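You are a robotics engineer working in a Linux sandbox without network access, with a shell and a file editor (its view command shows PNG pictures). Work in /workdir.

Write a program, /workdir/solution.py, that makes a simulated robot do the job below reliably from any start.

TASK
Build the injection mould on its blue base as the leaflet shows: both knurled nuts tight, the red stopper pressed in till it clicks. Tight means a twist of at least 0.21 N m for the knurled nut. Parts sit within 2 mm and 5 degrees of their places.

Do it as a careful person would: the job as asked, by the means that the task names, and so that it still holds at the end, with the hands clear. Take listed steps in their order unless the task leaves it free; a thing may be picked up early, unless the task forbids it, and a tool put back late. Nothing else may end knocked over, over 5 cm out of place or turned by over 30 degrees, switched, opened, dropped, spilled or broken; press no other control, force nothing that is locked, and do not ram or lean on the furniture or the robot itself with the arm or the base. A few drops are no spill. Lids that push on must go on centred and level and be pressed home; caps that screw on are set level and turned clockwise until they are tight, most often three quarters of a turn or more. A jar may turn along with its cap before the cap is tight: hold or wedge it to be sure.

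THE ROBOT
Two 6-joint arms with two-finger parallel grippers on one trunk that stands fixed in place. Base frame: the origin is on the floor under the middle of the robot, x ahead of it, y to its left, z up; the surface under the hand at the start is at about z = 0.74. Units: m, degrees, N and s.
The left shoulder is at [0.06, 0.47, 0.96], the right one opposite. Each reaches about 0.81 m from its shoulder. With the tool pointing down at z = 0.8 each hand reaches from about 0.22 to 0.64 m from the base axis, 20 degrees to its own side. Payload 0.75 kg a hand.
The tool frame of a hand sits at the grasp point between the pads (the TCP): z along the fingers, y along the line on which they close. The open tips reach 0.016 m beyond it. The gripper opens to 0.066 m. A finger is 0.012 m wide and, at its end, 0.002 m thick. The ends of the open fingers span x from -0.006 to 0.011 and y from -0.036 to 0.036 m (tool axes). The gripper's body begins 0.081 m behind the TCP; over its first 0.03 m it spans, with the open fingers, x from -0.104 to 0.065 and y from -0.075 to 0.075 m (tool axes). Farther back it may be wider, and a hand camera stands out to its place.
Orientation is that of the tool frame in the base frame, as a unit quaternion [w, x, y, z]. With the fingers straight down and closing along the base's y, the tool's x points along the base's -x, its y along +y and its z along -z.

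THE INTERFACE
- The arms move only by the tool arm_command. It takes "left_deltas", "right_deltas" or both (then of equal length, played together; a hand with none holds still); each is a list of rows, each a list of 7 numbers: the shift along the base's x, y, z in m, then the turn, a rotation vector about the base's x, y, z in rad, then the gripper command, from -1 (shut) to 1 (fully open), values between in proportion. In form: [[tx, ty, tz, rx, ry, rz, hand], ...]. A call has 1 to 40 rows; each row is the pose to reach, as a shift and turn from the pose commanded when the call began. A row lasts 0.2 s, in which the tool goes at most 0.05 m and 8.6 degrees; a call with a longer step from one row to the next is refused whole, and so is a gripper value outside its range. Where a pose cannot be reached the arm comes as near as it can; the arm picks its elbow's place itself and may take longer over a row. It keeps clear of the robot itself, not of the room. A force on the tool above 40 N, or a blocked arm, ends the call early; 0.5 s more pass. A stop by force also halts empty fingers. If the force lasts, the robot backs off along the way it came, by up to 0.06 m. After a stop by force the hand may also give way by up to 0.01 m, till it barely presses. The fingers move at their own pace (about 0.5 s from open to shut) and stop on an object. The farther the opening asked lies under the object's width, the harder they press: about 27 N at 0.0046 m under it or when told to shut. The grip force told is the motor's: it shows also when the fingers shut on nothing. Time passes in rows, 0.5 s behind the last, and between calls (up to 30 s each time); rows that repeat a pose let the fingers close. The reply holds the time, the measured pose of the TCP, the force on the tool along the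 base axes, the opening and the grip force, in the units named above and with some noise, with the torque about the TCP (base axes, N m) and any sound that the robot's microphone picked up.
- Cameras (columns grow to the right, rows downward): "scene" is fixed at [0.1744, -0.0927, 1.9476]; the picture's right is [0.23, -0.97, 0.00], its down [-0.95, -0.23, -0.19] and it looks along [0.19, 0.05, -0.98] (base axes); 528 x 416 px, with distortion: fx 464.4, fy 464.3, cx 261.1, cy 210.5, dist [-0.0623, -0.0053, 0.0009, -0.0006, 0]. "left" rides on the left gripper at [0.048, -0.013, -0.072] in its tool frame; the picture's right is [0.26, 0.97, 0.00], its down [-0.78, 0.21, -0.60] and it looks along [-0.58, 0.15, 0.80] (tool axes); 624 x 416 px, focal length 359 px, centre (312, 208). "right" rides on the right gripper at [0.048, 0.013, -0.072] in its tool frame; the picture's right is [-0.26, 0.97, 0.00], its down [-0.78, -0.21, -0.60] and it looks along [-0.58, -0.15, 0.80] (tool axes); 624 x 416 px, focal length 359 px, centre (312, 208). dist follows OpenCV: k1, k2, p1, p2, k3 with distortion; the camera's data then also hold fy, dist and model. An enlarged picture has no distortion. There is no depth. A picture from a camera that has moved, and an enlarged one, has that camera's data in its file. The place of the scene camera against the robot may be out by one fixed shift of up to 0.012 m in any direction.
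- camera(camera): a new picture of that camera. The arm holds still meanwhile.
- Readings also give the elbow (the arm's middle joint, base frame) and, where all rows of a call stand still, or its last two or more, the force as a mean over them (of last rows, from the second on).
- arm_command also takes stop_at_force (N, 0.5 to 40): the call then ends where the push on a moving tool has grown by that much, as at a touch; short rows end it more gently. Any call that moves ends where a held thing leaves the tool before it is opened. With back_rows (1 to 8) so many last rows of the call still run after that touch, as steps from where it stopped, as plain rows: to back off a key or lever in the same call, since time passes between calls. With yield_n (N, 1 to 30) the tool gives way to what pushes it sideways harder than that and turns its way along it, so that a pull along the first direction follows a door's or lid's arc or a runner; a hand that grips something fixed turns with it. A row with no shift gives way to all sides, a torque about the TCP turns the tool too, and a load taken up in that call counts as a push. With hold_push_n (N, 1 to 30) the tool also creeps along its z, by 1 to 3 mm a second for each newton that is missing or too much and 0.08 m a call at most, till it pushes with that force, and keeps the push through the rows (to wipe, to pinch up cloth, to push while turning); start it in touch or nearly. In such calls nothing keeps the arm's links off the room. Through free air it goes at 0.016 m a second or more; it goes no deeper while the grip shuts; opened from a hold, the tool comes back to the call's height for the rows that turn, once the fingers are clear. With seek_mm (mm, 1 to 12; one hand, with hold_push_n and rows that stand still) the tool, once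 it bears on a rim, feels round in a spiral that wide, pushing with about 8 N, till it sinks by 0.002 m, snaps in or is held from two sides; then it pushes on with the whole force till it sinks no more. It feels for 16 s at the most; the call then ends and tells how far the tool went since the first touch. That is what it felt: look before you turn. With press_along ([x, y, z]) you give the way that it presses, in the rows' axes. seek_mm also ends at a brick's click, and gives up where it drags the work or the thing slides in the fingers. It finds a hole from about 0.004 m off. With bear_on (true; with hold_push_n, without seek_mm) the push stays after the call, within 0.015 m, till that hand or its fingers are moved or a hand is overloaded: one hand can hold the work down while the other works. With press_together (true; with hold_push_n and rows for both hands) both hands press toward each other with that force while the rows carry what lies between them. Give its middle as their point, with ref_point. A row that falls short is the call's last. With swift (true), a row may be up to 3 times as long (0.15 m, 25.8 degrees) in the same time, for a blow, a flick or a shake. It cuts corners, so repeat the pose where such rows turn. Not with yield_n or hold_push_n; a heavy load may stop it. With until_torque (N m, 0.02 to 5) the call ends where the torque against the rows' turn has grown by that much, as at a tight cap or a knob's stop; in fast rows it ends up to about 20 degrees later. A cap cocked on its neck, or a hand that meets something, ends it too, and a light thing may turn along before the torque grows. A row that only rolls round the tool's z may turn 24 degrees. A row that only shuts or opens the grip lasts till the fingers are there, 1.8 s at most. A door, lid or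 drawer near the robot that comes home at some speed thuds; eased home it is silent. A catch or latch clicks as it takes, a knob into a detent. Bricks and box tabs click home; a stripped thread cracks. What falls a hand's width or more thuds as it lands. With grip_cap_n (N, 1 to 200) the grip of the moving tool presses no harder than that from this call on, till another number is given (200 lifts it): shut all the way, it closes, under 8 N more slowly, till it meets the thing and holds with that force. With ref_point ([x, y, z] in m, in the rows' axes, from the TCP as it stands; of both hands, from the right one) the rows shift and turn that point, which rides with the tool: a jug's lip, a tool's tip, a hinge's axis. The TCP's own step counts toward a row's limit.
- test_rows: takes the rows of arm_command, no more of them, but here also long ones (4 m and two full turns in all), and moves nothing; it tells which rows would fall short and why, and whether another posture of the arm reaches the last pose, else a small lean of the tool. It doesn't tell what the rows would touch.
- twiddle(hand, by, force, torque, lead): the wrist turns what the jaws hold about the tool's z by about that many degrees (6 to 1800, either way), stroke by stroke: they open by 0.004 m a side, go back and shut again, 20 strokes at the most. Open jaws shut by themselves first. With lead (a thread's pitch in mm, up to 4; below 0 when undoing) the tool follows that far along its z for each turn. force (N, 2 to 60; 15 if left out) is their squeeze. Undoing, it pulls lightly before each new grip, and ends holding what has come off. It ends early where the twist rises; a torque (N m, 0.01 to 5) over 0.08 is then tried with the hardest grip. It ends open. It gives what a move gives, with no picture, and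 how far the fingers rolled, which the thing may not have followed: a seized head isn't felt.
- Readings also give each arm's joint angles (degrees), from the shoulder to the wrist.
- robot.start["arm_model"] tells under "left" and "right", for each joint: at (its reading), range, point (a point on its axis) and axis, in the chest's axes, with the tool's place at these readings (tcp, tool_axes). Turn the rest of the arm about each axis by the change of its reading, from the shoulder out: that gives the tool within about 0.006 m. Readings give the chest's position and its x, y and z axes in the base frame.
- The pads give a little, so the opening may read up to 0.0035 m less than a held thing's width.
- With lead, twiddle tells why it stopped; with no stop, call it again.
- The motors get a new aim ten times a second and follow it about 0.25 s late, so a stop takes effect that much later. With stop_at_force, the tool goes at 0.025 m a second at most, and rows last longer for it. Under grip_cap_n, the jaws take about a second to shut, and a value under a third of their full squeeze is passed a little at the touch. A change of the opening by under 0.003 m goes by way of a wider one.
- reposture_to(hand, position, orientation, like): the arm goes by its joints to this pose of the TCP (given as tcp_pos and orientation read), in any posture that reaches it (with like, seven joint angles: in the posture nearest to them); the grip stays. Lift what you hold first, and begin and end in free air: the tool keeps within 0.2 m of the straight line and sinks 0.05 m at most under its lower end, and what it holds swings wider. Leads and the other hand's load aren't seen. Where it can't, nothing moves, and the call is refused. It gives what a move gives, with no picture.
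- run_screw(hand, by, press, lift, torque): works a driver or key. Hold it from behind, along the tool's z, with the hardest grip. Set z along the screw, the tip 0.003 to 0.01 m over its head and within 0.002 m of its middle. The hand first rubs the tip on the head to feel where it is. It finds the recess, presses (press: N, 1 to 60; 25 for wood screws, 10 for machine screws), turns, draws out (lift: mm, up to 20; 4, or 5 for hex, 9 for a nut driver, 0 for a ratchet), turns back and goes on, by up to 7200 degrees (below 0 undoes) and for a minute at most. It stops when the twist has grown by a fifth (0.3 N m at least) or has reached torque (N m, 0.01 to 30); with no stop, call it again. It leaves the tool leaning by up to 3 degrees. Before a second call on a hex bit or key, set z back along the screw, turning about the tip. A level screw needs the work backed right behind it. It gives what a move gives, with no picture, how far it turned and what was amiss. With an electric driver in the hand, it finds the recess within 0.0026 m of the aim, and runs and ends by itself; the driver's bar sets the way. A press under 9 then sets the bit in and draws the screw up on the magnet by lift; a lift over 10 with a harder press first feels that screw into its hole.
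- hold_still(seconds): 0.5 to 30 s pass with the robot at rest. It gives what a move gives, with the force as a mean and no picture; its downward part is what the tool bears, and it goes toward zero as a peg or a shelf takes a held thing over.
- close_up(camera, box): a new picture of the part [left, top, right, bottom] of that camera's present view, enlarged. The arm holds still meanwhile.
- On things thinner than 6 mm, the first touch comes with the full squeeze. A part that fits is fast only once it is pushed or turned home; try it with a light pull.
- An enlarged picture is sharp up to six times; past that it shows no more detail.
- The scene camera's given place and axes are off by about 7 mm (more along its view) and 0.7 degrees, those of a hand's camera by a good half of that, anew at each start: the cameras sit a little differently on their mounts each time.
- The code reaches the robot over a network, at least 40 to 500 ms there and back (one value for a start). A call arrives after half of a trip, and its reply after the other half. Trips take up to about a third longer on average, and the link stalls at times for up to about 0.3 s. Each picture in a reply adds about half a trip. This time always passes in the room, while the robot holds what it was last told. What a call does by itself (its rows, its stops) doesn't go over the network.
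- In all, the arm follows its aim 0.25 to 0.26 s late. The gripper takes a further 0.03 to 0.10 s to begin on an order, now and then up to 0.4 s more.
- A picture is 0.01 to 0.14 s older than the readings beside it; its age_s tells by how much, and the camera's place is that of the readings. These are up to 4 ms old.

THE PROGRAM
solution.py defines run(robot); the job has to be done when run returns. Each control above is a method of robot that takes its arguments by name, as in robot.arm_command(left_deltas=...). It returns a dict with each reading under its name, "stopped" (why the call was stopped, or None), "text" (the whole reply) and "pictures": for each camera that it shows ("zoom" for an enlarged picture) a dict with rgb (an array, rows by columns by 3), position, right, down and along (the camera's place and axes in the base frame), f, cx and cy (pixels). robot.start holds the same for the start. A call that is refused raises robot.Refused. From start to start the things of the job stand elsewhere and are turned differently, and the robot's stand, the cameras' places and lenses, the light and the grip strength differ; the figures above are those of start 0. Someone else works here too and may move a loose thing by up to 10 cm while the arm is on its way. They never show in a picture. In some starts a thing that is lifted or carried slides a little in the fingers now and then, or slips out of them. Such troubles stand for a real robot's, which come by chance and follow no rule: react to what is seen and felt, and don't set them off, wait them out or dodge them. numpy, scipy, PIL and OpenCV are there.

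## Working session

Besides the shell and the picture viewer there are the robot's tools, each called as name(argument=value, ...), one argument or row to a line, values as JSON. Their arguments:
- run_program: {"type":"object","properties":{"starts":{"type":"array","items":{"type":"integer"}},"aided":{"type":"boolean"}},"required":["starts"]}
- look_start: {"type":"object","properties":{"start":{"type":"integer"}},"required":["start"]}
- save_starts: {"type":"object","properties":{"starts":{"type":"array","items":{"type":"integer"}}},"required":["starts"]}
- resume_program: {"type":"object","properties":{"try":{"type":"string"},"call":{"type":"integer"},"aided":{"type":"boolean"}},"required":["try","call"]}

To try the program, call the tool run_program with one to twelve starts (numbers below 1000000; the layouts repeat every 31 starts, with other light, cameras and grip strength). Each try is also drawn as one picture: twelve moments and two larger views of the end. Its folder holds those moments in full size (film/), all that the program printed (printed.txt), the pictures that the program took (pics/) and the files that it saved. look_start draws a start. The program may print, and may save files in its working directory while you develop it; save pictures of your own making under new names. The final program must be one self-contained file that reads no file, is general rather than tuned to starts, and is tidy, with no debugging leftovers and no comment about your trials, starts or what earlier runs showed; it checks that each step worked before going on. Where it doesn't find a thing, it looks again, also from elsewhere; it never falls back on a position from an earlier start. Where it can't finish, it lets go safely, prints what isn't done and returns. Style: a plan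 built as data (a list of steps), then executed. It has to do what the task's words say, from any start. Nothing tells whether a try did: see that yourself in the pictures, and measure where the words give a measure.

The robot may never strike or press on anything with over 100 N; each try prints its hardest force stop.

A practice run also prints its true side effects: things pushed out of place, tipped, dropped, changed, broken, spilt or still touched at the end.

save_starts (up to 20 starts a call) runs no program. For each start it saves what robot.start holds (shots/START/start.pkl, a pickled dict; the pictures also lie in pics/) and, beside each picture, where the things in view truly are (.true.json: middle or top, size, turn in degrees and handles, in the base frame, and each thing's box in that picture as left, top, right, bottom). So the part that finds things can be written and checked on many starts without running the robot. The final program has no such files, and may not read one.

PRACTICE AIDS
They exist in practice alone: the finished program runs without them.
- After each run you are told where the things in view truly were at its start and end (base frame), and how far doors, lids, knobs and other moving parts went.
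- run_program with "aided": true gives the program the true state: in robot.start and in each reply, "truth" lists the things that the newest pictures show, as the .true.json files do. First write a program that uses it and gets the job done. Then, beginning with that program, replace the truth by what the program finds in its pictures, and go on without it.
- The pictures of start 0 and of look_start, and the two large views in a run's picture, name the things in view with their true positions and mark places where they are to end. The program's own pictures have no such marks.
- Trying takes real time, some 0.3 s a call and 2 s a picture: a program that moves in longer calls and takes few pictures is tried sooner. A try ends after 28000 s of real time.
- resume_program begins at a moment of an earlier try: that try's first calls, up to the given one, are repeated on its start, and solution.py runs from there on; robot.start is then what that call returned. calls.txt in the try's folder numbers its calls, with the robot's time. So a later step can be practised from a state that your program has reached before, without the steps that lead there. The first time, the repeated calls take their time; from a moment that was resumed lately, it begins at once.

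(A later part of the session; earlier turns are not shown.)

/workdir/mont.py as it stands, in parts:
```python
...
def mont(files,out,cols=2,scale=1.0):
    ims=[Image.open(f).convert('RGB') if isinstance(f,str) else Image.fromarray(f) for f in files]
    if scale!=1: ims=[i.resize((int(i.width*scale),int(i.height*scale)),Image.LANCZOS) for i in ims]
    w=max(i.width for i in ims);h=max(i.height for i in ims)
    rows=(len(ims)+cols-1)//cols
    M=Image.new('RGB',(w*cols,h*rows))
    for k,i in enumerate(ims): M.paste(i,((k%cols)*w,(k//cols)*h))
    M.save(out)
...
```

View /tmp/m.png

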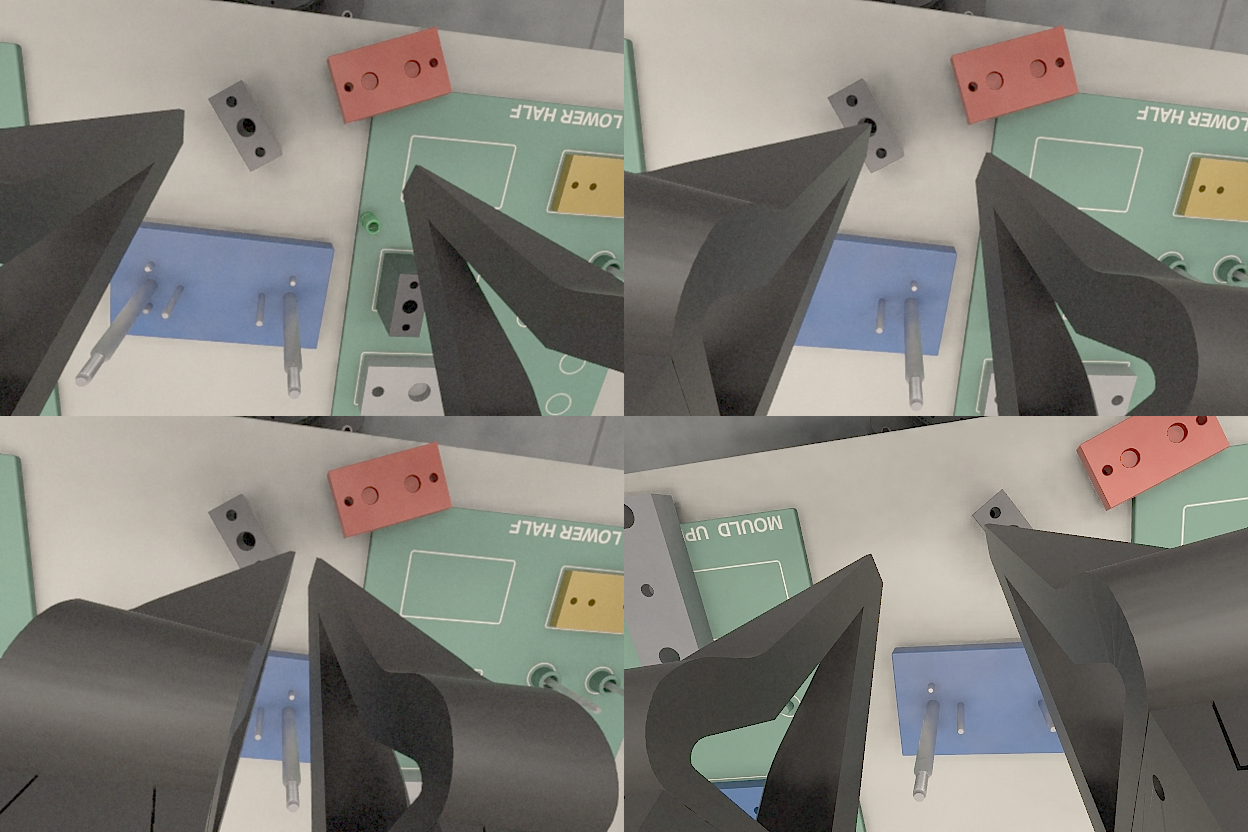

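```bash
mkdir -p /workdir/src; cd /workdir; cat > src/a_geom.py <<'EOF'
"""Builds the injection mould on its blue base with two arms, guided by their cameras."""
import itertools
from collections import namedtuple

import cv2
import numpy as np
from scipy.spatial.transform import Rotation

MM = 1e-3
DEG = np.pi / 180
X, Y, Z = np.eye(3)


# ---------------------------------------------------------------- rigid motions

def rot(vector):
    return cv2.Rodrigues(np.array(vector, float))[0]


def rotvec(matrix):
    return Rotation.from_matrix(matrix[:3, :3]).as_rotvec()


def pose(turn=None, place=(0, 0, 0)):
    frame = np.eye(4)
    if turn is not None:
        frame[:3, :3] = turn
    frame[:3, 3] = place
    return frame


def shift(place):
    return pose(None, place)


def inv(frame):
    return pose(frame[:3, :3].T, -frame[:3, :3].T @ frame[:3, 3])


def carry(frame, points):
    return np.asarray(points, float) @ frame[:3, :3].T + frame[:3, 3]


def nudge(frame, step):
    """The frame shifted by step[:3] and turned about its own origin by step[3:]."""
    return pose(rot(step[3:]) @ frame[:3, :3], frame[:3, 3] + step[:3])


def gap(frame, other):
    """The step that nudges other onto frame."""
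    return np.r_[frame[:3, 3] - other[:3, 3], rotvec(frame[:3, :3] @ other[:3, :3].T)]


def about(point, vector):
    turn = rot(vector)
    return pose(turn, point - turn @ point)


def norm(vector):
    return float(np.linalg.norm(vector))


def unit(vector):
    return np.asarray(vector, float) / max(norm(vector), 1e-12)


def skew(v):
    return np.array([[0, -v[2], v[1]], [v[2], 0, -v[0]], [-v[1], v[0], 0]])


def heading(vector):
    return float(np.arctan2(vector[1], vector[0]))


def towards(angle):
    return np.array([np.cos(angle), np.sin(angle), 0])


def wrap(angle, period=2 * np.pi):
    return (angle + period / 2) % period - period / 2


def angle_between(a, b):
    return float(np.arccos(np.clip(unit(a) @ unit(b), -1, 1)))


def swing(a, b):
    """The shortest rotation vector that takes direction a to direction b."""
    return unit(np.cross(a, b)) * angle_between(a, b)


def stiffness(*spreads):
    """The information matrix of a pose known to so many mm along and degrees about x, y and z."""
    return np.diag(1 / (np.array(spreads) * np.repeat([MM, DEG], 3)) ** 2)
EOF
cat > src/b_shape.py <<'EOF'


# ---------------------------------------------------------------- shapes

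class Shape:
    """Edges and solids of a thing in its own frame; the builders take millimetres."""

    def __init__(self):
        self.edges = np.zeros((0, 14))  # point, tangent, both face normals, length, is a printed line
        self.boxes = []                 # low corner, high corner
        self.rods = []                  # x, y, radius, bottom, top
        self.labels = []

    def _add(self, points, tangents, first, second, length, printed=0):
        columns = [np.broadcast_to(c, points.shape) for c in (points, tangents, first, second)]
        extra = np.tile([length * MM, printed], (len(points), 1))
        self.labels += [len(set(self.labels))] * len(points)
        self.edges = np.vstack([self.edges, np.hstack([columns[0] * MM, *columns[1:], extra])])
        return self

    def line(self, a, b, first=Z, second=Z, printed=0):
        a, b = np.array(a, float), np.array(b, float)
        count = int(np.clip(norm(b - a) / 2.5, 4, 40))
        along = (np.arange(count)[:, None] + 1) / (count + 1)
        return self._add(a + along * (b - a), unit(b - a), first, second, norm(b - a) / count, printed)

    def circle(self, x, y, radius, z, first=(0, 1), second=(0, 1), printed=0):
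        """The faces that meet at the circle have normals (outward, upward)."""
        count = int(np.clip(radius * 5, 20, 56))
        angles = np.arange(count) * 2 * np.pi / count
        out = np.c_[np.cos(angles), np.sin(angles), 0 * angles]
        return self._add([x, y, z] + radius * out, np.cross(Z, out), first[0] * out + first[1] * Z,
                         second[0] * out + second[1] * Z, 2 * np.pi * radius / count, printed)

    def block(self, length, width, height):
        half = np.array([length, width, height]) / 2
        axes = np.eye(3)
        for k, i, j in ((0, 1, 2), (1, 2, 0), (2, 0, 1)):
            for a, b in itertools.product((-1, 1), repeat=2):
                middle = half * (Z + a * axes[i] + b * axes[j])
                self.line(middle - half * axes[k], middle + half * axes[k], a * axes[i], b * axes[j])
        self.boxes.append((half * [-1, -1, 0] * MM, half * [1, 1, 2] * MM))
        return self

    def holes(self, places, diameter, top=None, bottom=None):
        for x, y in places:
            if top is not None:
                self.circle(x, y, diameter / 2, top)
            if bottom is not None:
                self.circle(x, y, diameter / 2, bottom, (0, -1), (0, -1))
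        return self

    def rod(self, diameter, bottom, top, chamfers=(0, 0), places=((0, 0),)):
        """An upright cylinder; an end whose chamfer is None shows no edge."""
        radius = diameter / 2
        for x, y in places:
            for z, way, chamfer in ((bottom, -1, chamfers[0]), (top, 1, chamfers[1])):
                if chamfer:
                    self.circle(x, y, radius, z - way * chamfer, (1, 0), (0.7, 0.7 * way))
                    self.circle(x, y, radius - chamfer, z, (0, way), (0.7, 0.7 * way))
                elif chamfer == 0:
                    self.circle(x, y, radius, z, (1, 0), (0, way))
            self.rods.append(np.array([x, y, radius, bottom + (chamfers[0] or 0), top - (chamfers[1] or 0)]) * MM)
        return self

    def print_on(self, z, frames, rings):
        for x, y, a, b in frames:
            for side in (-1, 1):
                self.line((x - a / 2, y + side * b / 2, z), (x + a / 2, y + side * b / 2, z), printed=1)
                self.line((x + side * a / 2, y - b / 2, z), (x + side * a / 2, y + b / 2, z), printed=1)
        for x, y, diameter in rings:
            self.circle(x, y, diameter / 2, z, printed=1)
        return self

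    def hides(self, points, eye, grow=-0.25 * MM):
        """Which of the points the solids cover for an eye; all in this shape's frame."""
        ray = eye - points
        ray[np.abs(ray) < 1e-9] = 1e-9
        hidden = np.zeros(len(points), bool)
        for low, high in self.boxes:
            a, b = (low - grow - points) / ray, (high + grow - points) / ray
            hidden |= np.maximum(np.minimum(a, b).max(1), 0) < np.minimum(np.maximum(a, b).min(1), 1)
        flat = (ray[:, :2] ** 2).sum(1)
        for x, y, radius, bottom, top in self.rods:
            off = points[:, :2] - [x, y]
            middle = -(off * ray[:, :2]).sum(1) / flat
            square = middle ** 2 - ((off ** 2).sum(1) - (radius + grow) ** 2) / flat
            half = np.sqrt(np.maximum(square, 0))
            a, b = (bottom - grow - points[:, 2]) / ray[:, 2], (top + grow - points[:, 2]) / ray[:, 2]
            enter = np.maximum(np.maximum(middle - half, np.minimum(a, b)), 0)
            hidden |= (square > 0) & (enter < np.minimum(np.minimum(middle + half, np.maximum(a, b)), 1))
        return hidden

    def outline(self, eye):
        """Rows of point, tangent, length and printed for the edges that an eye in this frame sees."""
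        e = self.edges
        sight = eye - e[:, :3]
        sight /= np.linalg.norm(sight, axis=1)[:, None]
        facing = np.maximum((sight * e[:, 6:9]).sum(1), (sight * e[:, 9:12]).sum(1)) > 0.05
        rows = [np.c_[e[:, [0, 1, 2, 3, 4, 5, 12, 13]], self.labels][facing]]
        for k, (x, y, radius, bottom, top) in enumerate(self.rods):
            off = eye[:2] - [x, y]
            if norm(off) > 1.3 * radius:
                count = int(np.clip((top - bottom) / (1.5 * MM), 3, 24))
                for side in (-1, 1):
                    way = heading(off) + side * np.arccos(radius / norm(off))
                    row = np.tile([x + radius * np.cos(way), y + radius * np.sin(way), 0, 0, 0, -side,
                                   (top - bottom) / count, 0, 100 + k], (count, 1))
                    row[:, 2] = bottom + (top - bottom) * (np.arange(count) + 0.5) / count
                    rows.append(row)
        rows = np.vstack(rows)
        return rows[~self.hides(rows[:, :3], eye)]


def pair(x, y=0):
    return sorted({(a * x, b * y) for a in (-1, 1) for b in (-1, 1)})
EOF
cat > src/c_view.py <<'EOF'


# ---------------------------------------------------------------- pictures and edge fitting

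class View:
    """A picture, the pose of its camera and a mask of the pixels that the fingers leave free."""

    def __init__(self, picture, frame=None):
        self.rgb = np.ascontiguousarray(picture["rgb"], np.uint8)
        self.focal = float(picture["f"])
        self.centre = np.array([picture["cx"], picture["cy"]]) - 0.5
        self.size = np.array(self.rgb.shape[1::-1])
        self.frame = camera_frame(picture) if frame is None else frame
        self.free = np.ones(self.rgb.shape[:2], np.uint8)
        self.tone = cv2.GaussianBlur(np.log(self.rgb.astype(np.float32) + 25), (0, 0), 0.7)

    @property
    def eye(self):
        return self.frame[:3, 3]

    def pixels(self, points):
        local = carry(inv(self.frame), points)
        return self.centre + self.focal * local[..., :2] / np.maximum(local[..., 2:], 1e-4)

    def rays(self, pixels):
        flat = (np.asarray(pixels, float) - self.centre) / self.focal
        return np.concatenate([flat, np.ones(flat.shape[:-1] + (1,))], -1) @ self.frame[:3, :3].T

    def on_level(self, pixels, z):
        rays = self.rays(pixels)
        return self.eye + rays * (z - self.eye[2]) / np.minimum(rays[..., 2:], -1e-3)

    def shows(self, pixels, border=3):
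        inside = np.all((pixels >= border) & (pixels < self.size - 1 - border), -1)
        at = np.clip(np.round(pixels), 0, self.size - 1).astype(int)
        return inside & (self.free[at[..., 1], at[..., 0]] > 0)

    def sample(self, image, pixels):
        pixels = pixels.astype(np.float32)
        return cv2.remap(image, pixels[..., 0], pixels[..., 1], cv2.INTER_LINEAR, borderMode=cv2.BORDER_REPLICATE)


def camera_frame(picture):
    axes = np.array([picture["right"], picture["down"], picture["along"]], float).T
    return pose(Rotation.from_matrix(axes).as_matrix(), picture["position"])


class Trace:
    """The edges of a shape at some pose as a view should show them, and what it shows across each."""

    def __init__(self, view, shape, frame, screens=()):
        rows = shape.outline(carry(inv(frame), view.eye))
        points = carry(frame, rows[:, :3])
        keep = view.shows(view.pixels(points))
        for other, place in screens:
            keep &= ~other.hides(carry(inv(place), points), carry(inv(place), view.eye), 0.8 * MM)
        self.share = float(rows[keep, 6].sum() / max(rows[:, 6].sum(), 1e-9))
        rows, points = rows[keep], points[keep]
        self.view, self.local, self.printed = view, rows[:, :3], rows[:, 7] > 0
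        self.labels = rows[:, 8]
        self.pixels = view.pixels(points)
        run = (view.pixels(carry(frame, rows[:, :3] + 1e-4 * rows[:, 3:6])) - self.pixels) / 1e-4
        speed = np.maximum(np.linalg.norm(run, axis=1), 1e-6)
        self.along = run / speed[:, None]
        self.across = self.along[:, ::-1] * [-1, 1]
        self.weight = np.minimum(speed * rows[:, 6] / 5, 1)

    def strengths(self, reach):
        """How strong an edge there is at each whole pixel from -reach to reach across the outline."""
        steps = np.arange(-reach - 3, reach + 4)[None, :, None]
        grid = self.pixels[:, None] + steps * self.across[:, None]
        tone = sum(self.view.sample(self.view.tone, grid + k * self.along[:, None]) for k in (-1.3, 0, 1.3)) / 3
        step = np.linalg.norm(tone[:, 4:-2] - tone[:, 2:-4], axis=2)
        red = tone[..., 0]
        ridge = np.maximum(red[:, 3:-3] - (red[:, 6:] + red[:, :-6]) / 2, 0)
        return np.where(self.printed[:, None], ridge, step)

    def search(self, reach):
        """Keeps the places and merits of the edges that lie within reach across the outline."""
        s = self.strengths(reach + 1)
        left, middle, right = s[:, :-2], s[:, 1:-1], s[:, 2:]
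        peak = (middle >= left) & (middle > right) & (middle > 0.045)
        self.offsets = np.arange(-reach, reach + 1) + (right - left) / np.maximum(4 * middle - 2 * left - 2 * right, 1e-6) * peak
        nearby = cv2.dilate(middle, np.ones((1, 9), np.uint8))
        self.merits = peak * middle ** 2 / (middle ** 2 + 0.09 ** 2 + (0.3 * nearby) ** 2)

    def misses(self, frame, width):
        """For each point the way in pixels to its likeliest edge, and how far that is to be trusted."""
        moved = ((self.view.pixels(carry(frame, self.local)) - self.pixels) * self.across).sum(1)
        ways = self.offsets - moved[:, None]
        trust = self.merits / (1 + (ways / width) ** 2) ** 2
        best = np.arange(len(ways)), trust.argmax(1)
        return ways[best], trust[best]

    def slopes(self, frame):
        """Pixels across the outline for each component of a nudge of the shape."""
        view = self.view
        points = carry(frame, self.local)
        local = carry(inv(view.frame), points)
        push = np.c_[self.across, -(self.across * local[:, :2]).sum(1) / local[:, 2]] * view.focal / local[:, 2:]
        push = push @ view.frame[:3, :3].T
        return np.c_[push, np.cross(points - frame[:3, 3], push)]


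Fit = namedtuple("Fit", "frame score support information")


def fit(shape, start, views, prior, expected=None, screens=(), reaches=(10, 5, 3)):
    """Pulls a shape onto the edges in the views, tied to the expected pose with the prior information."""
    expected = start if expected is None else expected
    frame, result = start, Fit(start, 0.0, 0.0, np.zeros((6, 6)))
    for reach in reaches:
        traces = [t for t in (Trace(v, shape, frame, screens) for v in views) if len(t.pixels) > 5]
        if not traces:
            return Fit(frame, 0.0, 0.0, np.zeros((6, 6)))
        for trace in traces:
            trace.search(reach)
        for width in reach * np.array([1.0, 0.7, 0.5, 0.4]):
            information, pull = np.zeros((6, 6)), np.zeros(6)
            for trace in traces:
                ways, trust = trace.misses(frame, width)
                slopes = trace.slopes(frame)
                weighted = slopes.T * trust * trace.weight / (0.8 * width) ** 2
                information += weighted @ slopes
                pull += weighted @ ways
            frame = nudge(frame, np.linalg.solve(information + prior, pull - prior @ gap(frame, expected)))
        support = sum((t.misses(frame, 2.0)[1] * t.weight).sum() for t in traces)
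        result = Fit(frame, support / (sum(t.weight.sum() for t in traces) + 2), support, information)
    return result


def slides(shape, frame, view, reach, screens=(), count=1):
    """The shifts square to the line of sight, within reach pixels, that lay most of the outline on edges."""
    trace = Trace(view, shape, frame, screens)
    if len(trace.pixels) < 6:
        return [np.zeros(3)]
    stride = max(1, int(reach / 14))
    span = int(reach * 1.42) + 2
    strength = trace.strengths(span)
    merit = (strength ** 2 / (strength ** 2 + 0.15 ** 2)).astype(np.float32)
    merit = cv2.blur(cv2.dilate(merit, np.ones((1, 2 * stride + 1), np.uint8)), (2 * stride + 1, 1))
    steps = np.arange(-int(reach), int(reach) + 1, stride)
    moves = np.stack(np.meshgrid(steps, steps), -1).reshape(-1, 2)
    index = np.round(trace.across @ moves.T).astype(int) + span
    scores = trace.weight @ np.take_along_axis(merit, index, 1)
    depth = np.mean(carry(inv(view.frame) @ frame, trace.local)[:, 2])
    found = []
    for _ in range(count):
        move = moves[scores.argmax()]
        found.append(view.frame[:3, :2] @ move * depth / view.focal)
        scores[np.linalg.norm(moves - move, axis=1) < 4 * stride + 2] = -1
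    return found


def locate(shape, guess, view, prior, spread, screens=(), count=2):
    """The best fit of a shape that lies within about spread (m) of the guess."""
    reach = min(90, spread * view.focal / norm(guess[:3, 3] - view.eye))
    fits = [fit(shape, shift(way) @ guess, [view], prior, guess, screens, (14, 8, 4, 3))
            for way in slides(shape, guess, view, reach, screens, count)]
    return max(fits, key=lambda f: f.score)
EOF
cat > dev/tools.py <<'EOF'
import glob,pickle,sys,json,time
def load(*names):
    g=sys.modules['__main__'].__dict__
    for f in sorted(glob.glob('/workdir/src/*.py')):
        if not names or f.split('/')[-1][0] in names: exec(compile(open(f).read(),f,'exec'),g)
    return g
import numpy as np,cv2
np.set_printoptions(suppress=True,linewidth=200,precision=3)
def draw(view,items,scale=1,im=None):
    g=sys.modules['__main__'].__dict__
    if im is None: im=cv2.resize((255*(view.rgb/255.)**0.7).astype(np.uint8),None,fx=scale,fy=scale,interpolation=cv2.INTER_CUBIC)
    for k,(sh,T) in enumerate(items):
        t=g['Trace'](view,sh,T)
        for p in (t.pixels+0.5)*scale-0.5: cv2.circle(im,(int(p[0]*16),int(p[1]*16)),12,[(255,0,255),(0,255,255),(255,255,0)][k%3],-1,cv2.LINE_AA,4)
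    return im
def show(ims,cols=3,scale=1,out='/tmp/m.png'):
    sys.path.insert(0,'/workdir');from mont import mont
    mont(ims,out,cols,scale)
def truth(s):
    return json.load(open(f'/workdir/shots/{s%31}/pics/000_scene.true.json'))['things']
EOF
cat > /tmp/a.py <<'EOF'
import sys;sys.path.insert(0,'dev')
from tools import *
load()
def pic(run,n):
    c=json.load(open(f'runs/{run}/pics/{n}.json'));c['rgb']=cv2.imread(f'runs/{run}/pics/{n}.png')[...,::-1];return View(c)
T=truth(0)
def tp(i):
    t=T[i];return pose(rot(Z*t['yaw']*DEG),np.array(t['centre'])-Z*t['size'][2]/2)
ims=[]
for n,i,dims in[('003',1,(86,50,10)),('006',2,(86,50,9)),('015',11,(26,56,43)),('019',3,(142,56,16)),('033',5,(142,56,12)),('041',4,(142,56,20)),('045',0,(180,100,12))]:
    v=pic('006_start0',n+'_zoom');sh=Shape().block(*dims)
    if i!=11: v.free=cv2.erode((v.rgb.max(2)>42).astype(np.uint8)|cv2.morphologyEx((v.rgb.max(2)>42).astype(np.uint8),cv2.MORPH_CLOSE,np.ones((31,31),np.uint8)),np.ones((7,7),np.uint8))
    t=time.time();r=locate(sh,tp(i),v,stiffness(20,20,20,8,8,8),0.025,count=3);r=fit(sh,r.frame,[v],stiffness(20,20,20,8,8,8))
    g=gap(r.frame,tp(i));print(T[i]['name'],'%.2f'%r.score,g[:3]/MM,g[3:]/DEG,'%.2f'%(time.time()-t))
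    s=4;gx,gy=np.meshgrid((np.arange(760)-379.5)/s,(np.arange(440)-219.5)/s)
    if i: gx,gy=gx[90:350],gy[90:350]
    if i==11: gx,gy=gy,-gx
    o=v.sample(v.rgb,v.pixels(carry(r.frame,np.stack([gx,-gy,gx*0+dims[2]],-1)*MM)));o=(255*(o/255.)**.6).astype(np.uint8)
    o[o.shape[0]//2,:]=255;o[o.shape[0]//2-4:o.shape[0]//2+4,20::40]=255;o[o.shape[0]//2-2:o.shape[0]//2+2,::20]=255
    ims.append(o if i else o[90:350])
show(ims,2)
EOF
python3 /tmp/a.py
```

```text
ejector plate 0.84 [-8.357 -5.09   2.992] [ 3.564  1.191 -1.457] 0.03
retainer plate 0.66 [-3.954 -7.556  3.243] [-3.145  0.854 -0.325] 0.03
spacer block 0.87 [-1.55  -8.307  0.751] [-3.774  0.72  -0.16 ] 0.02
core plate 0.71 [-8.548  4.586  7.421] [-3.018  8.295 -2.391] 0.03
top plate 0.85 [-1.579 17.116  1.249] [ 6.132 -0.78  -4.127] 0.02
cavity plate 0.85 [-8.641 20.088  7.342] [ 5.354  1.684 -6.611] 0.02
mould base 0.56 [-0.721 -6.433 25.042] [ 7.56  -0.636 -0.895] 0.03
```

View /tmp/m.png

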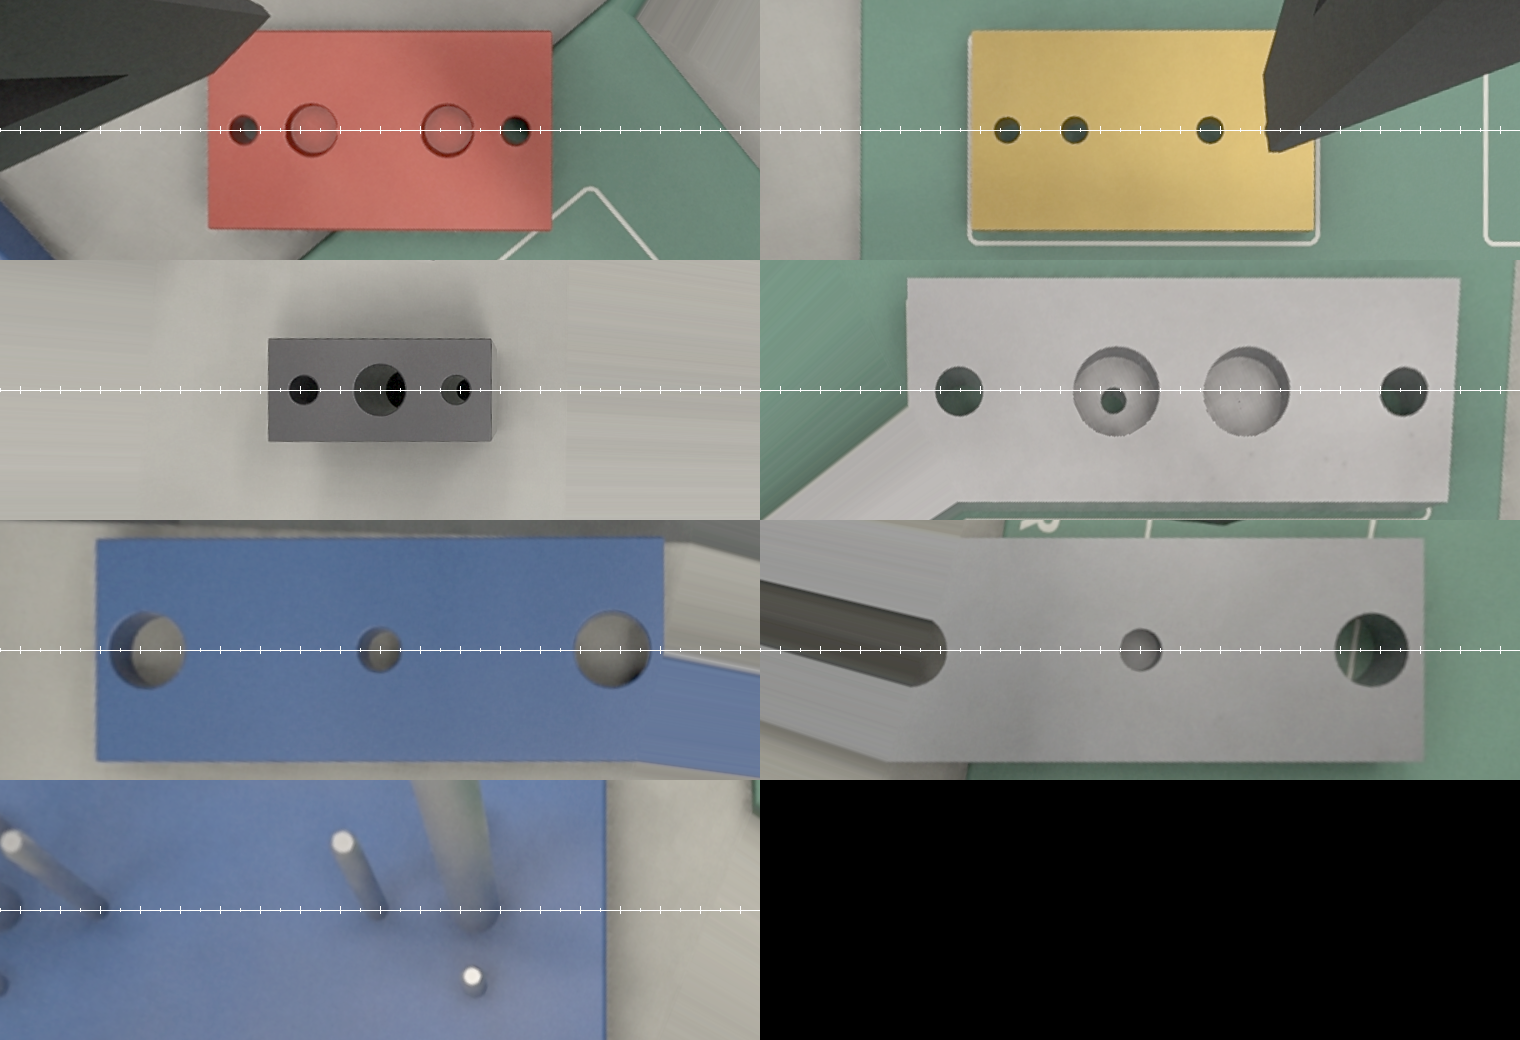

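```bash
cd /workdir; cat >> dev/tools.py <<'EOF'
def pic(run,n,dark=True):
    g=sys.modules['__main__'].__dict__
    f=glob.glob(f'/workdir/runs/{run}/pics/{n}*.png')[0]
    c=json.load(open(f[:-3]+'json'));c['rgb']=cv2.imread(f)[...,::-1];v=g['View'](c)
    if dark:
        m=(v.rgb.max(2)>42).astype(np.uint8);v.free=cv2.erode(m|cv2.morphologyEx(m,cv2.MORPH_CLOSE,np.ones((35,35),np.uint8)),np.ones((7,7),np.uint8))
    return v
def measure(build,par,obs,sig=1.5,reaches=(12,8,6,4,3,3,2),pri=(20,20,20,8,8,8)):
    """obs: list of [view,frame]; returns refined params"""
    from scipy.spatial import cKDTree
    g=sys.modules['__main__'].__dict__
    names=list(par);x0=np.array([par[k] for k in names],float);x=x0.copy();n=len(x);P=g['stiffness'](*pri)
    for reach in reaches:
      for wd in (0.7,0.45):
        sh=build(**dict(zip(names,x)));shs=[build(**dict(zip(names,x+0.01*np.eye(n)[k]))) for k in range(n)]
        N=n+6*len(obs);H=np.zeros((N,N));b=np.zeros(N);H[:n,:n]=np.eye(n)/sig**2;b[:n]=(x0-x)/sig**2;sc=[]
        for i,(v,T) in enumerate(obs):
            t=g['Trace'](v,sh,T);t.search(reach);w,tr=t.misses(T,reach*wd);J=np.zeros((len(w),N));J[:,n+6*i:n+6*i+6]=t.slopes(T)
            eye=g['carry'](g['inv'](T),v.eye)
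            for k,s2 in enumerate(shs):
                o=s2.outline(eye)[:,:3];d,j=cKDTree(o).query(t.local);ok=d<5e-5
                J[:,k]=ok*((v.pixels(g['carry'](T,o[j]))-t.pixels)*t.across).sum(1)/0.01
            W=J.T*tr*t.weight/(reach*wd*.8)**2;H+=W@J;b+=W@w;H[n+6*i:n+6*i+6,n+6*i:n+6*i+6]+=P;sc.append((t.misses(T,2)[1]*t.weight).sum()/t.weight.sum())
        d=np.linalg.solve(H,b);x+=d[:n]
        for i,o in enumerate(obs): o[1]=g['nudge'](o[1],d[n+6*i:n+6*i+6])
    sd=np.sqrt(np.diag(np.linalg.inv(H)))[:n]
    print(' '.join(f'{k}={a:.2f}({s:.2f})' for k,a,s in zip(names,x,sd)),'scores',np.round(sc,2))
    return build(**dict(zip(names,x)))
EOF
cat > /tmp/a.py <<'EOF'
import sys;sys.path.insert(0,'dev')
from tools import *
load()
T=truth(0)
def tp(i):
    t=T[i];return pose(rot(Z*t['yaw']*DEG),np.array(t['centre'])-Z*t['size'][2]/2)
ims=[]
def go(i,build,par,pics,dark=True,show_=1,sig=1.5):
    obs=[]
    for run,n in pics:
        v=pic(run+'_start0',n,dark);r=locate(build(**par),tp(i),v,stiffness(15,15,15,5,5,5),0.035,count=8);obs.append([v,r.frame])
    print(T[i]['name'],end=' ');sh=measure(build,par,obs,sig)
    for v,F in obs[:show_]: ims.append(draw(v,[(sh,F)]))
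go(1,lambda w,h,a,b,da,db:Shape().block(86,w,h).holes(pair(a),da,h).holes(pair(b),db,h),dict(w=50,h=10,a=34,b=17,da=7.5,db=13.2),[('006','003'),('006','002'),('005','018')],show_=0)
go(2,lambda w,h,a,b,da,db:Shape().block(86,w,h).holes(pair(a),da,h).holes(pair(b),db,h),dict(w=50,h=9,a=34,b=17,da=6.6,db=7),[('006','006'),('006','005'),('005','006')],show_=0)
go(11,lambda w,h,a,da,db:Shape().block(w,56,h).holes(pair(0,a),da,h).holes(pair(0),db,h),dict(w=26,h=43,a=19,da=7.5,db=13),[('006','015'),('005','006'),('005','004')],False,show_=0)
go(3,lambda w,h,a,b,da,db,dc,hc:Shape().block(142,w,h).holes(pair(a),da,h).holes(pair(b),db,h),dict(w=56,h=16,a=58,b=17,da=12.6,db=23,dc=6,hc=8),[('006','019'),('006','018'),('005','013'),('005','011')],show_=0)
go(5,lambda w,h,a,da,db:Shape().block(142,w,h).holes(pair(a),da,h).holes(pair(0),db,h),dict(w=56,h=12,a=58,da=19,db=11),[('006','033'),('006','032'),('006','036')],show_=0)
go(4,lambda w,h,a,da,db:Shape().block(142,w,h).holes(pair(a),da,h).holes(pair(0),db,h),dict(w=56,h=20,a=58,da=18.5,db=10.6),[('006','041'),('006','040'),('005','029')],show_=0)
def base(h,dp,hp,dt,ht,dg,hg,dd,hd):
    return Shape().block(180,100,h).rod(dp,h,hp,(None,None),pair(58)).rod(dt,hp+4,ht,(None,1),pair(58)).rod(dg,h,hg,(None,1),pair(34)).rod(dd,h,hd,(None,1),pair(58,19))
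go(0,base,dict(h=12,dp=12,hp=104,dt=8,ht=126,dg=6,hg=53,dd=6,hd=22),[('006','045'),('006','044'),('006','047'),('006','049'),('006','052'),('004','020'),('004','017')],show_=6,sig=3)
show(ims,3,0.85)
EOF
python3 /tmp/a.py
```

```text
ejector plate Traceback (most recent call last):
  File "/tmp/a.py", line 14, in <module>
    go(1,lambda w,h,a,b,da,db:Shape().block(86,w,h).holes(pair(a),da,h).holes(pair(b),db,h),dict(w=50,h=10,a=34,b=17,da=7.5,db=13.2),[('006','003'),('006','002'),('005','018')],show_=0)
    ~~^^^^^^^^^^^^^^^^^^^^^^^^^^^^^^^^^^^^^^^^^^^^^^^^^^^^^^^^^^^^^^^^^^^^^^^^^^^^^^^^^^^^^^^^^^^^^^^^^^^^^^^^^^^^^^^^^^^^^^^^^^^^^^^^^^^^^^^^^^^^^^^^^^^^^^^^^^^^^^^^^^^^^^^^^^^^^^^^^^^
  File "/tmp/a.py", line 12, in go
    print(T[i]['name'],end=' ');sh=measure(build,par,obs,sig)
                                   ~~~~~~~^^^^^^^^^^^^^^^^^^^
  File "/workdir/dev/tools.py", line 38, in measure
    t=g['Trace'](v,sh,T);t.search(reach);w,tr=t.misses(T,reach*wd);J=np.zeros((len(w),N));J[:,n+6*i:n+6*i+6]=t.slopes(T)
                         ~~~~~~~~^^^^^^^
  File "/workdir/src/c_view.py", line 80, in search
    s = self.strengths(reach + 1)
  File "/workdir/src/c_view.py", line 72, in strengths
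    tone = sum(self.view.sample(self.view.tone, grid + k * self.along[:, None]) for k in (-1.3, 0, 1.3)) / 3
           ~~~^^^^^^^^^^^^^^^^^^^^^^^^^^^^^^^^^^^^^^^^^^^^^^^^^^^^^^^^^^^^^^^^^^^^^^^^^^^^^^^^^^^^^^^^^^
  File "/workdir/src/c_view.py", line 72, in <genexpr>
    tone = sum(self.view.sample(self.view.tone, grid + k * self.along[:, None]) for k in (-1.3, 0, 1.3)) / 3
               ~~~~~~~~~~~~~~~~^^^^^^^^^^^^^^^^^^^^^^^^^^^^^^^^^^^^^^^^^^^^^^^^
  File "/workdir/src/c_view.py", line 40, in sample
    return cv2.remap(image, pixels[..., 0], pixels[..., 1], cv2.INTER_LINEAR, borderMode=cv2.BORDER_REPLICATE)
           ~~~~~~~~~^^^^^^^^^^^^^^^^^^^^^^^^^^^^^^^^^^^^^^^^^^^^^^^^^^^^^^^^^^^^^^^^^^^^^^^^^^^^^^^^^^^^^^^^^^
cv2.error: OpenCV(4.12.0) /io/opencv/modules/imgproc/src/imgwarp.cpp:1703: error: (-215:Assertion failed) !_map1.empty() in function 'remap'
```

View /tmp/m.png

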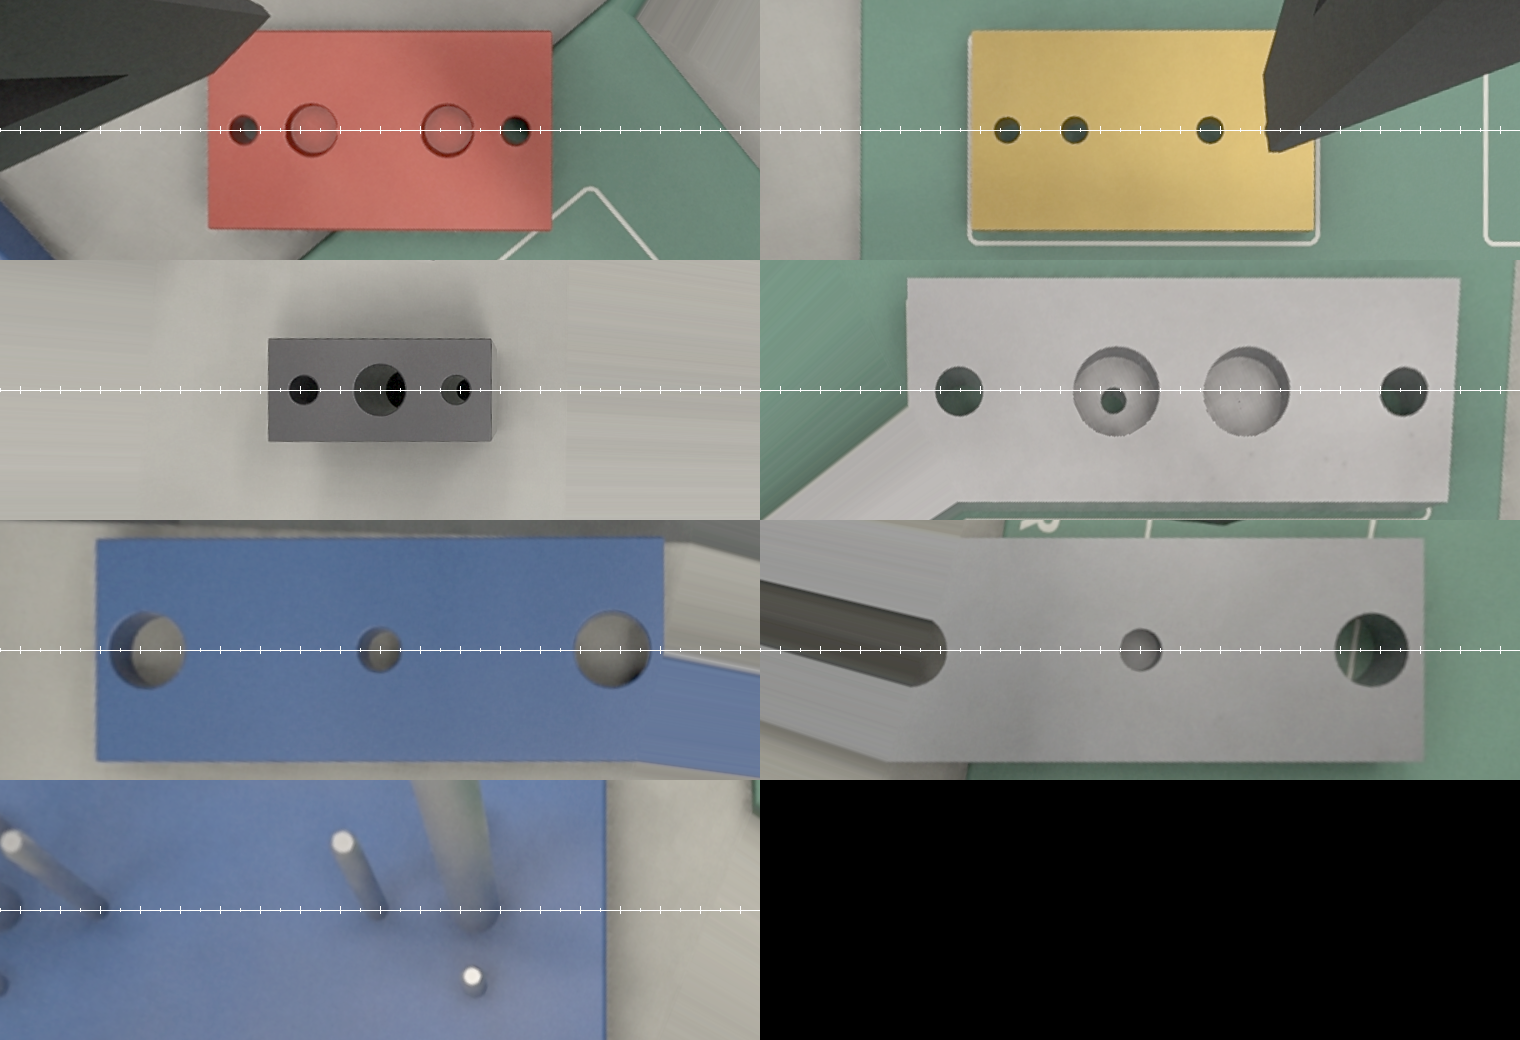

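```bash
cd /workdir; cat >> dev/tools.py <<'EOF'
import os
if os.path.exists('/tmp/m.png'): os.remove('/tmp/m.png')
EOF
cat > dev/trays.py <<'EOF'
def trayL(lx=330,ly=290,ox=0,oy=0):
    return Shape().block(lx,ly,8).print_on(8,[(x+ox,y+oy,a,b) for x,y,a,b in[(-100,70,56,92),(-100,-65,56,92),(110,-50,62,148),(3,-40,62,32),(3,-105,62,32)]],[(x+ox,y+oy,d) for x,y,d in[(-25,95,28),(-25,35,28),(35,95,20),(35,35,20),(85,100,28),(138,100,28)]])
def trayR(lx=330,ly=290,ox=0,oy=0):
    return Shape().block(lx,ly,8).print_on(8,[(x+ox,y+oy,a,b) for x,y,a,b in[(-95,50,62,148),(110,50,62,148)]],[(x+ox,y+oy,d) for x,y,d in[(5,100,24),(5,40,24),(5,-25,30),(35,-95,50),(115,-95,22),(-45,-95,34),(-110,-95,34)]])
def offset(s):
    p=[t['centre'] for t in truth(s) if t['name']=='ejector pin'];c=[t['centre'] for t in truth(s) if t['name']=='core plate'][0]
    y=max(q[1] for q in p)
    if len(p)==1 and y-c[1]<0.115: y+=0.06
    return np.array([p[0][0]-0.46,y-0.345,0])
def tray_true(s,h): return shift(offset(s)+[0.485,0.25 if h=='left' else -0.30,0.74])
EOF
cat > /tmp/a.py <<'EOF'
import sys;sys.path.insert(0,'dev')
from tools import *
load();exec(open('dev/trays.py').read())
out=[];ims=[]
for s in (0,4,8):
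    L=[l for l in pickle.load(open(f'runs/005_start{s}/log.pkl','rb')) if l[0]=='pic']
    for h,b in(('left',trayL),('right',trayR)):
        obs=[]
        for l in L:
            if l[1]!=h: continue
            v=View(l[3]['pictures'][h]);m=(v.rgb.max(2)>42).astype(np.uint8);v.free=cv2.erode(m,np.ones((7,7),np.uint8))
            T0=tray_true(s,h)
            A=np.eye(6);A[:3,3:]=-skew(v.eye-T0[:3,3]);P=A.T@stiffness(8,8,8,4,4,4)@A
            fs=[]
            for a in (-5,0,5):
                T1=about(v.eye,Z*a*DEG)@T0;c=v.on_level([312,150],0.748)
                for way in slides(b(),T1,v,45,count=3):
                    fs.append(fit(b(),about(v.eye,swing(c-v.eye,c+way-v.eye))@T1,[v],P,T0,reaches=(20,12,8,4,3)))
            r=max(fs,key=lambda f:f.score)
            cam=T0@inv(r.frame)@v.frame;g=gap(cam,v.frame)
            if s==0: print(s,h[0],'%.2f %3d'%(r.score,r.support),(g[:3]/MM).round(1),(g[3:]/DEG).round(1),l[2][h+'_joint angles'])
            if r.score>0.6: obs.append([v,r.frame]);out.append((s,h,l[2],v.frame,cam,r.information,r.frame))
        measure(b,dict(lx=330,ly=290,ox=0,oy=0),obs,reaches=(6,4,3))
pickle.dump(out,open('/tmp/cal.pkl','wb'))
EOF
python3 /tmp/a.py
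```

```text
0 l 0.72 297 [  0.4 -11.2  -6. ] [ 3.3 -2.7  2.1] [48.8, 9.4, 0.0, 80.3, 7.3, 96.8, 49.6]
0 l 0.72 220 [ 0.6 -4.7 -3.5] [ 3.2 -1.5  1.9] [24.1, -11.7, 0.0, 103.7, 5.0, 96.9, 24.5]
0 l 0.66 188 [-1.6 -8.3 -3.4] [ 3.9 -1.4  1.9] [16.7, 12.2, 0.0, 82.6, 5.1, 99.4, 17.1]
0 l 0.68 282 [ -0.3 -11.4  -4.1] [ 3.9 -1.9  2.2] [33.4, 26.7, 0.0, 60.3, 8.9, 105.1, 34.7]
0 l 0.66 262 [ 1.3 -8.9 -2.5] [ 3.1 -1.6  1.1] [34.3, 10.7, 0.0, 103.5, 0.7, 66.3, 34.1]
0 l 0.64 237 [-3.5 -5.5 -0.7] [ 2.9 -1.6  0.9] [21.5, 9.9, 0.0, 104.6, 1.4, 67.1, -24.0]
0 l 0.69 287 [-3.4 -3.3  3.1] [ 3.  -1.2  1. ] [17.3, 13.6, 0.0, 98.5, 1.1, 70.1, -73.0]
0 l 0.68 256 [ 4.1 -8.1 -4.4] [ 2.9 -2.   1.2] [42.0, 21.0, 0.0, 87.7, -0.6, 71.4, 87.1]
0 l 0.67 214 [ 6.2 -5.6 -2.4] [ 2.8 -1.7  1.5] [39.1, 28.9, 0.0, 74.8, -1.5, 77.1, 128.7]
0 l 0.62 198 [-0.2 -9.6 -4. ] [ 1.4 -2.5  0.7] [43.8, 1.5, 0.0, 122.8, -20.0, 42.7, 57.3]
0 l 0.61 152 [-1.2 -7.5 -2. ] [ 2.9 -1.7  1. ] [25.7, 33.8, 0.0, 74.4, 0.7, 72.0, 25.6]
lx=328.55(0.18) ly=288.81(0.17) ox=0.65(0.10) oy=0.02(0.09) scores [0.72 0.72 0.66 0.7  0.7  0.64 0.71 0.69 0.7  0.63 0.65]
0 r 0.70 280 [ -2.    1.2 -10.7] [-5.4 -4.1  3.4] [43.5, 1.9, 0.0, 90.2, 6.8, 94.9, 43.8]
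0 r 0.69 214 [-3.3 -3.6 -7. ] [-6.2 -1.9  3.6] [16.5, -15.2, 0.0, 108.3, 3.5, 96.2, 16.8]
0 r 0.67 160 [-3.   0.1 -4.9] [-6.2 -1.   3.7] [10.9, 10.1, 0.0, 86.2, 3.4, 98.4, 11.0]
0 r 0.73 260 [-3.4  3.9 -8.7] [-6.1 -2.7  3.3] [29.2, 21.0, 0.0, 70.6, 7.5, 101.5, 29.7]
0 r 0.69 243 [-1.7 -1.9 -5.3] [-5.9 -2.4  5.7] [29.1, 6.5, 0.0, 109.9, 0.5, 63.8, 29.0]
0 r 0.66 208 [ 0.2 -0.2 -1.1] [-5.9 -1.7  5.8] [14.9, 7.1, 0.0, 108.4, 1.1, 65.4, -30.6]
0 r 0.68 248 [1.1 5.2 3.2] [-5.8 -1.3  5.5] [11.1, 11.7, 0.0, 102.2, 1.2, 67.7, -79.3]
0 r 0.60 183 [-6.8 -0.2 -9.6] [-5.6 -3.2  5.2] [37.7, 16.2, 0.0, 95.9, -0.8, 68.2, 82.9]
0 r 0.65 174 [-10.    4.   -6.8] [-5.6 -2.8  4.9] [34.5, 24.7, 0.0, 82.9, -1.3, 74.0, 124.1]
0 r 0.69 199 [-0.3 -0.4 -2. ] [-5.6 -2.8  6.2] [38.3, -2.9, 0.0, 128.5, -18.8, 40.2, 51.4]
0 r 0.73 142 [-4.6  1.3 -4.9] [-6.5 -2.2  5.2] [21.3, 30.8, 0.0, 79.9, 0.5, 69.5, 21.3]
lx=329.04(0.20) ly=289.33(0.18) ox=0.58(0.10) oy=-0.04(0.09) scores [0.71 0.69 0.67 0.74 0.72 0.67 0.7  0.67 0.72 0.74]
lx=328.76(0.20) ly=289.44(0.25) ox=0.64(0.11) oy=-0.29(0.12) scores [0.71 0.71 0.6  0.66 0.71 0.68 0.68 0.71 0.62 0.67 0.74]
lx=328.96(0.23) ly=289.72(0.16) ox=1.00(0.12) oy=-0.15(0.09) scores [0.68 0.67 0.74 0.75 0.72 0.65 0.68 0.73 0.67 0.73 0.63]
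lx=329.08(0.18) ly=289.23(0.17) ox=0.39(0.09) oy=0.06(0.09) scores [0.75 0.75 0.68 0.73 0.76 0.65 0.68 0.7  0.69 0.64 0.68]
lx=328.52(0.24) ly=289.67(0.18) ox=1.08(0.12) oy=0.14(0.09) scores [0.67 0.72 0.75 0.73 0.66 0.68 0.67 0.65 0.63 0.63 0.67]
```

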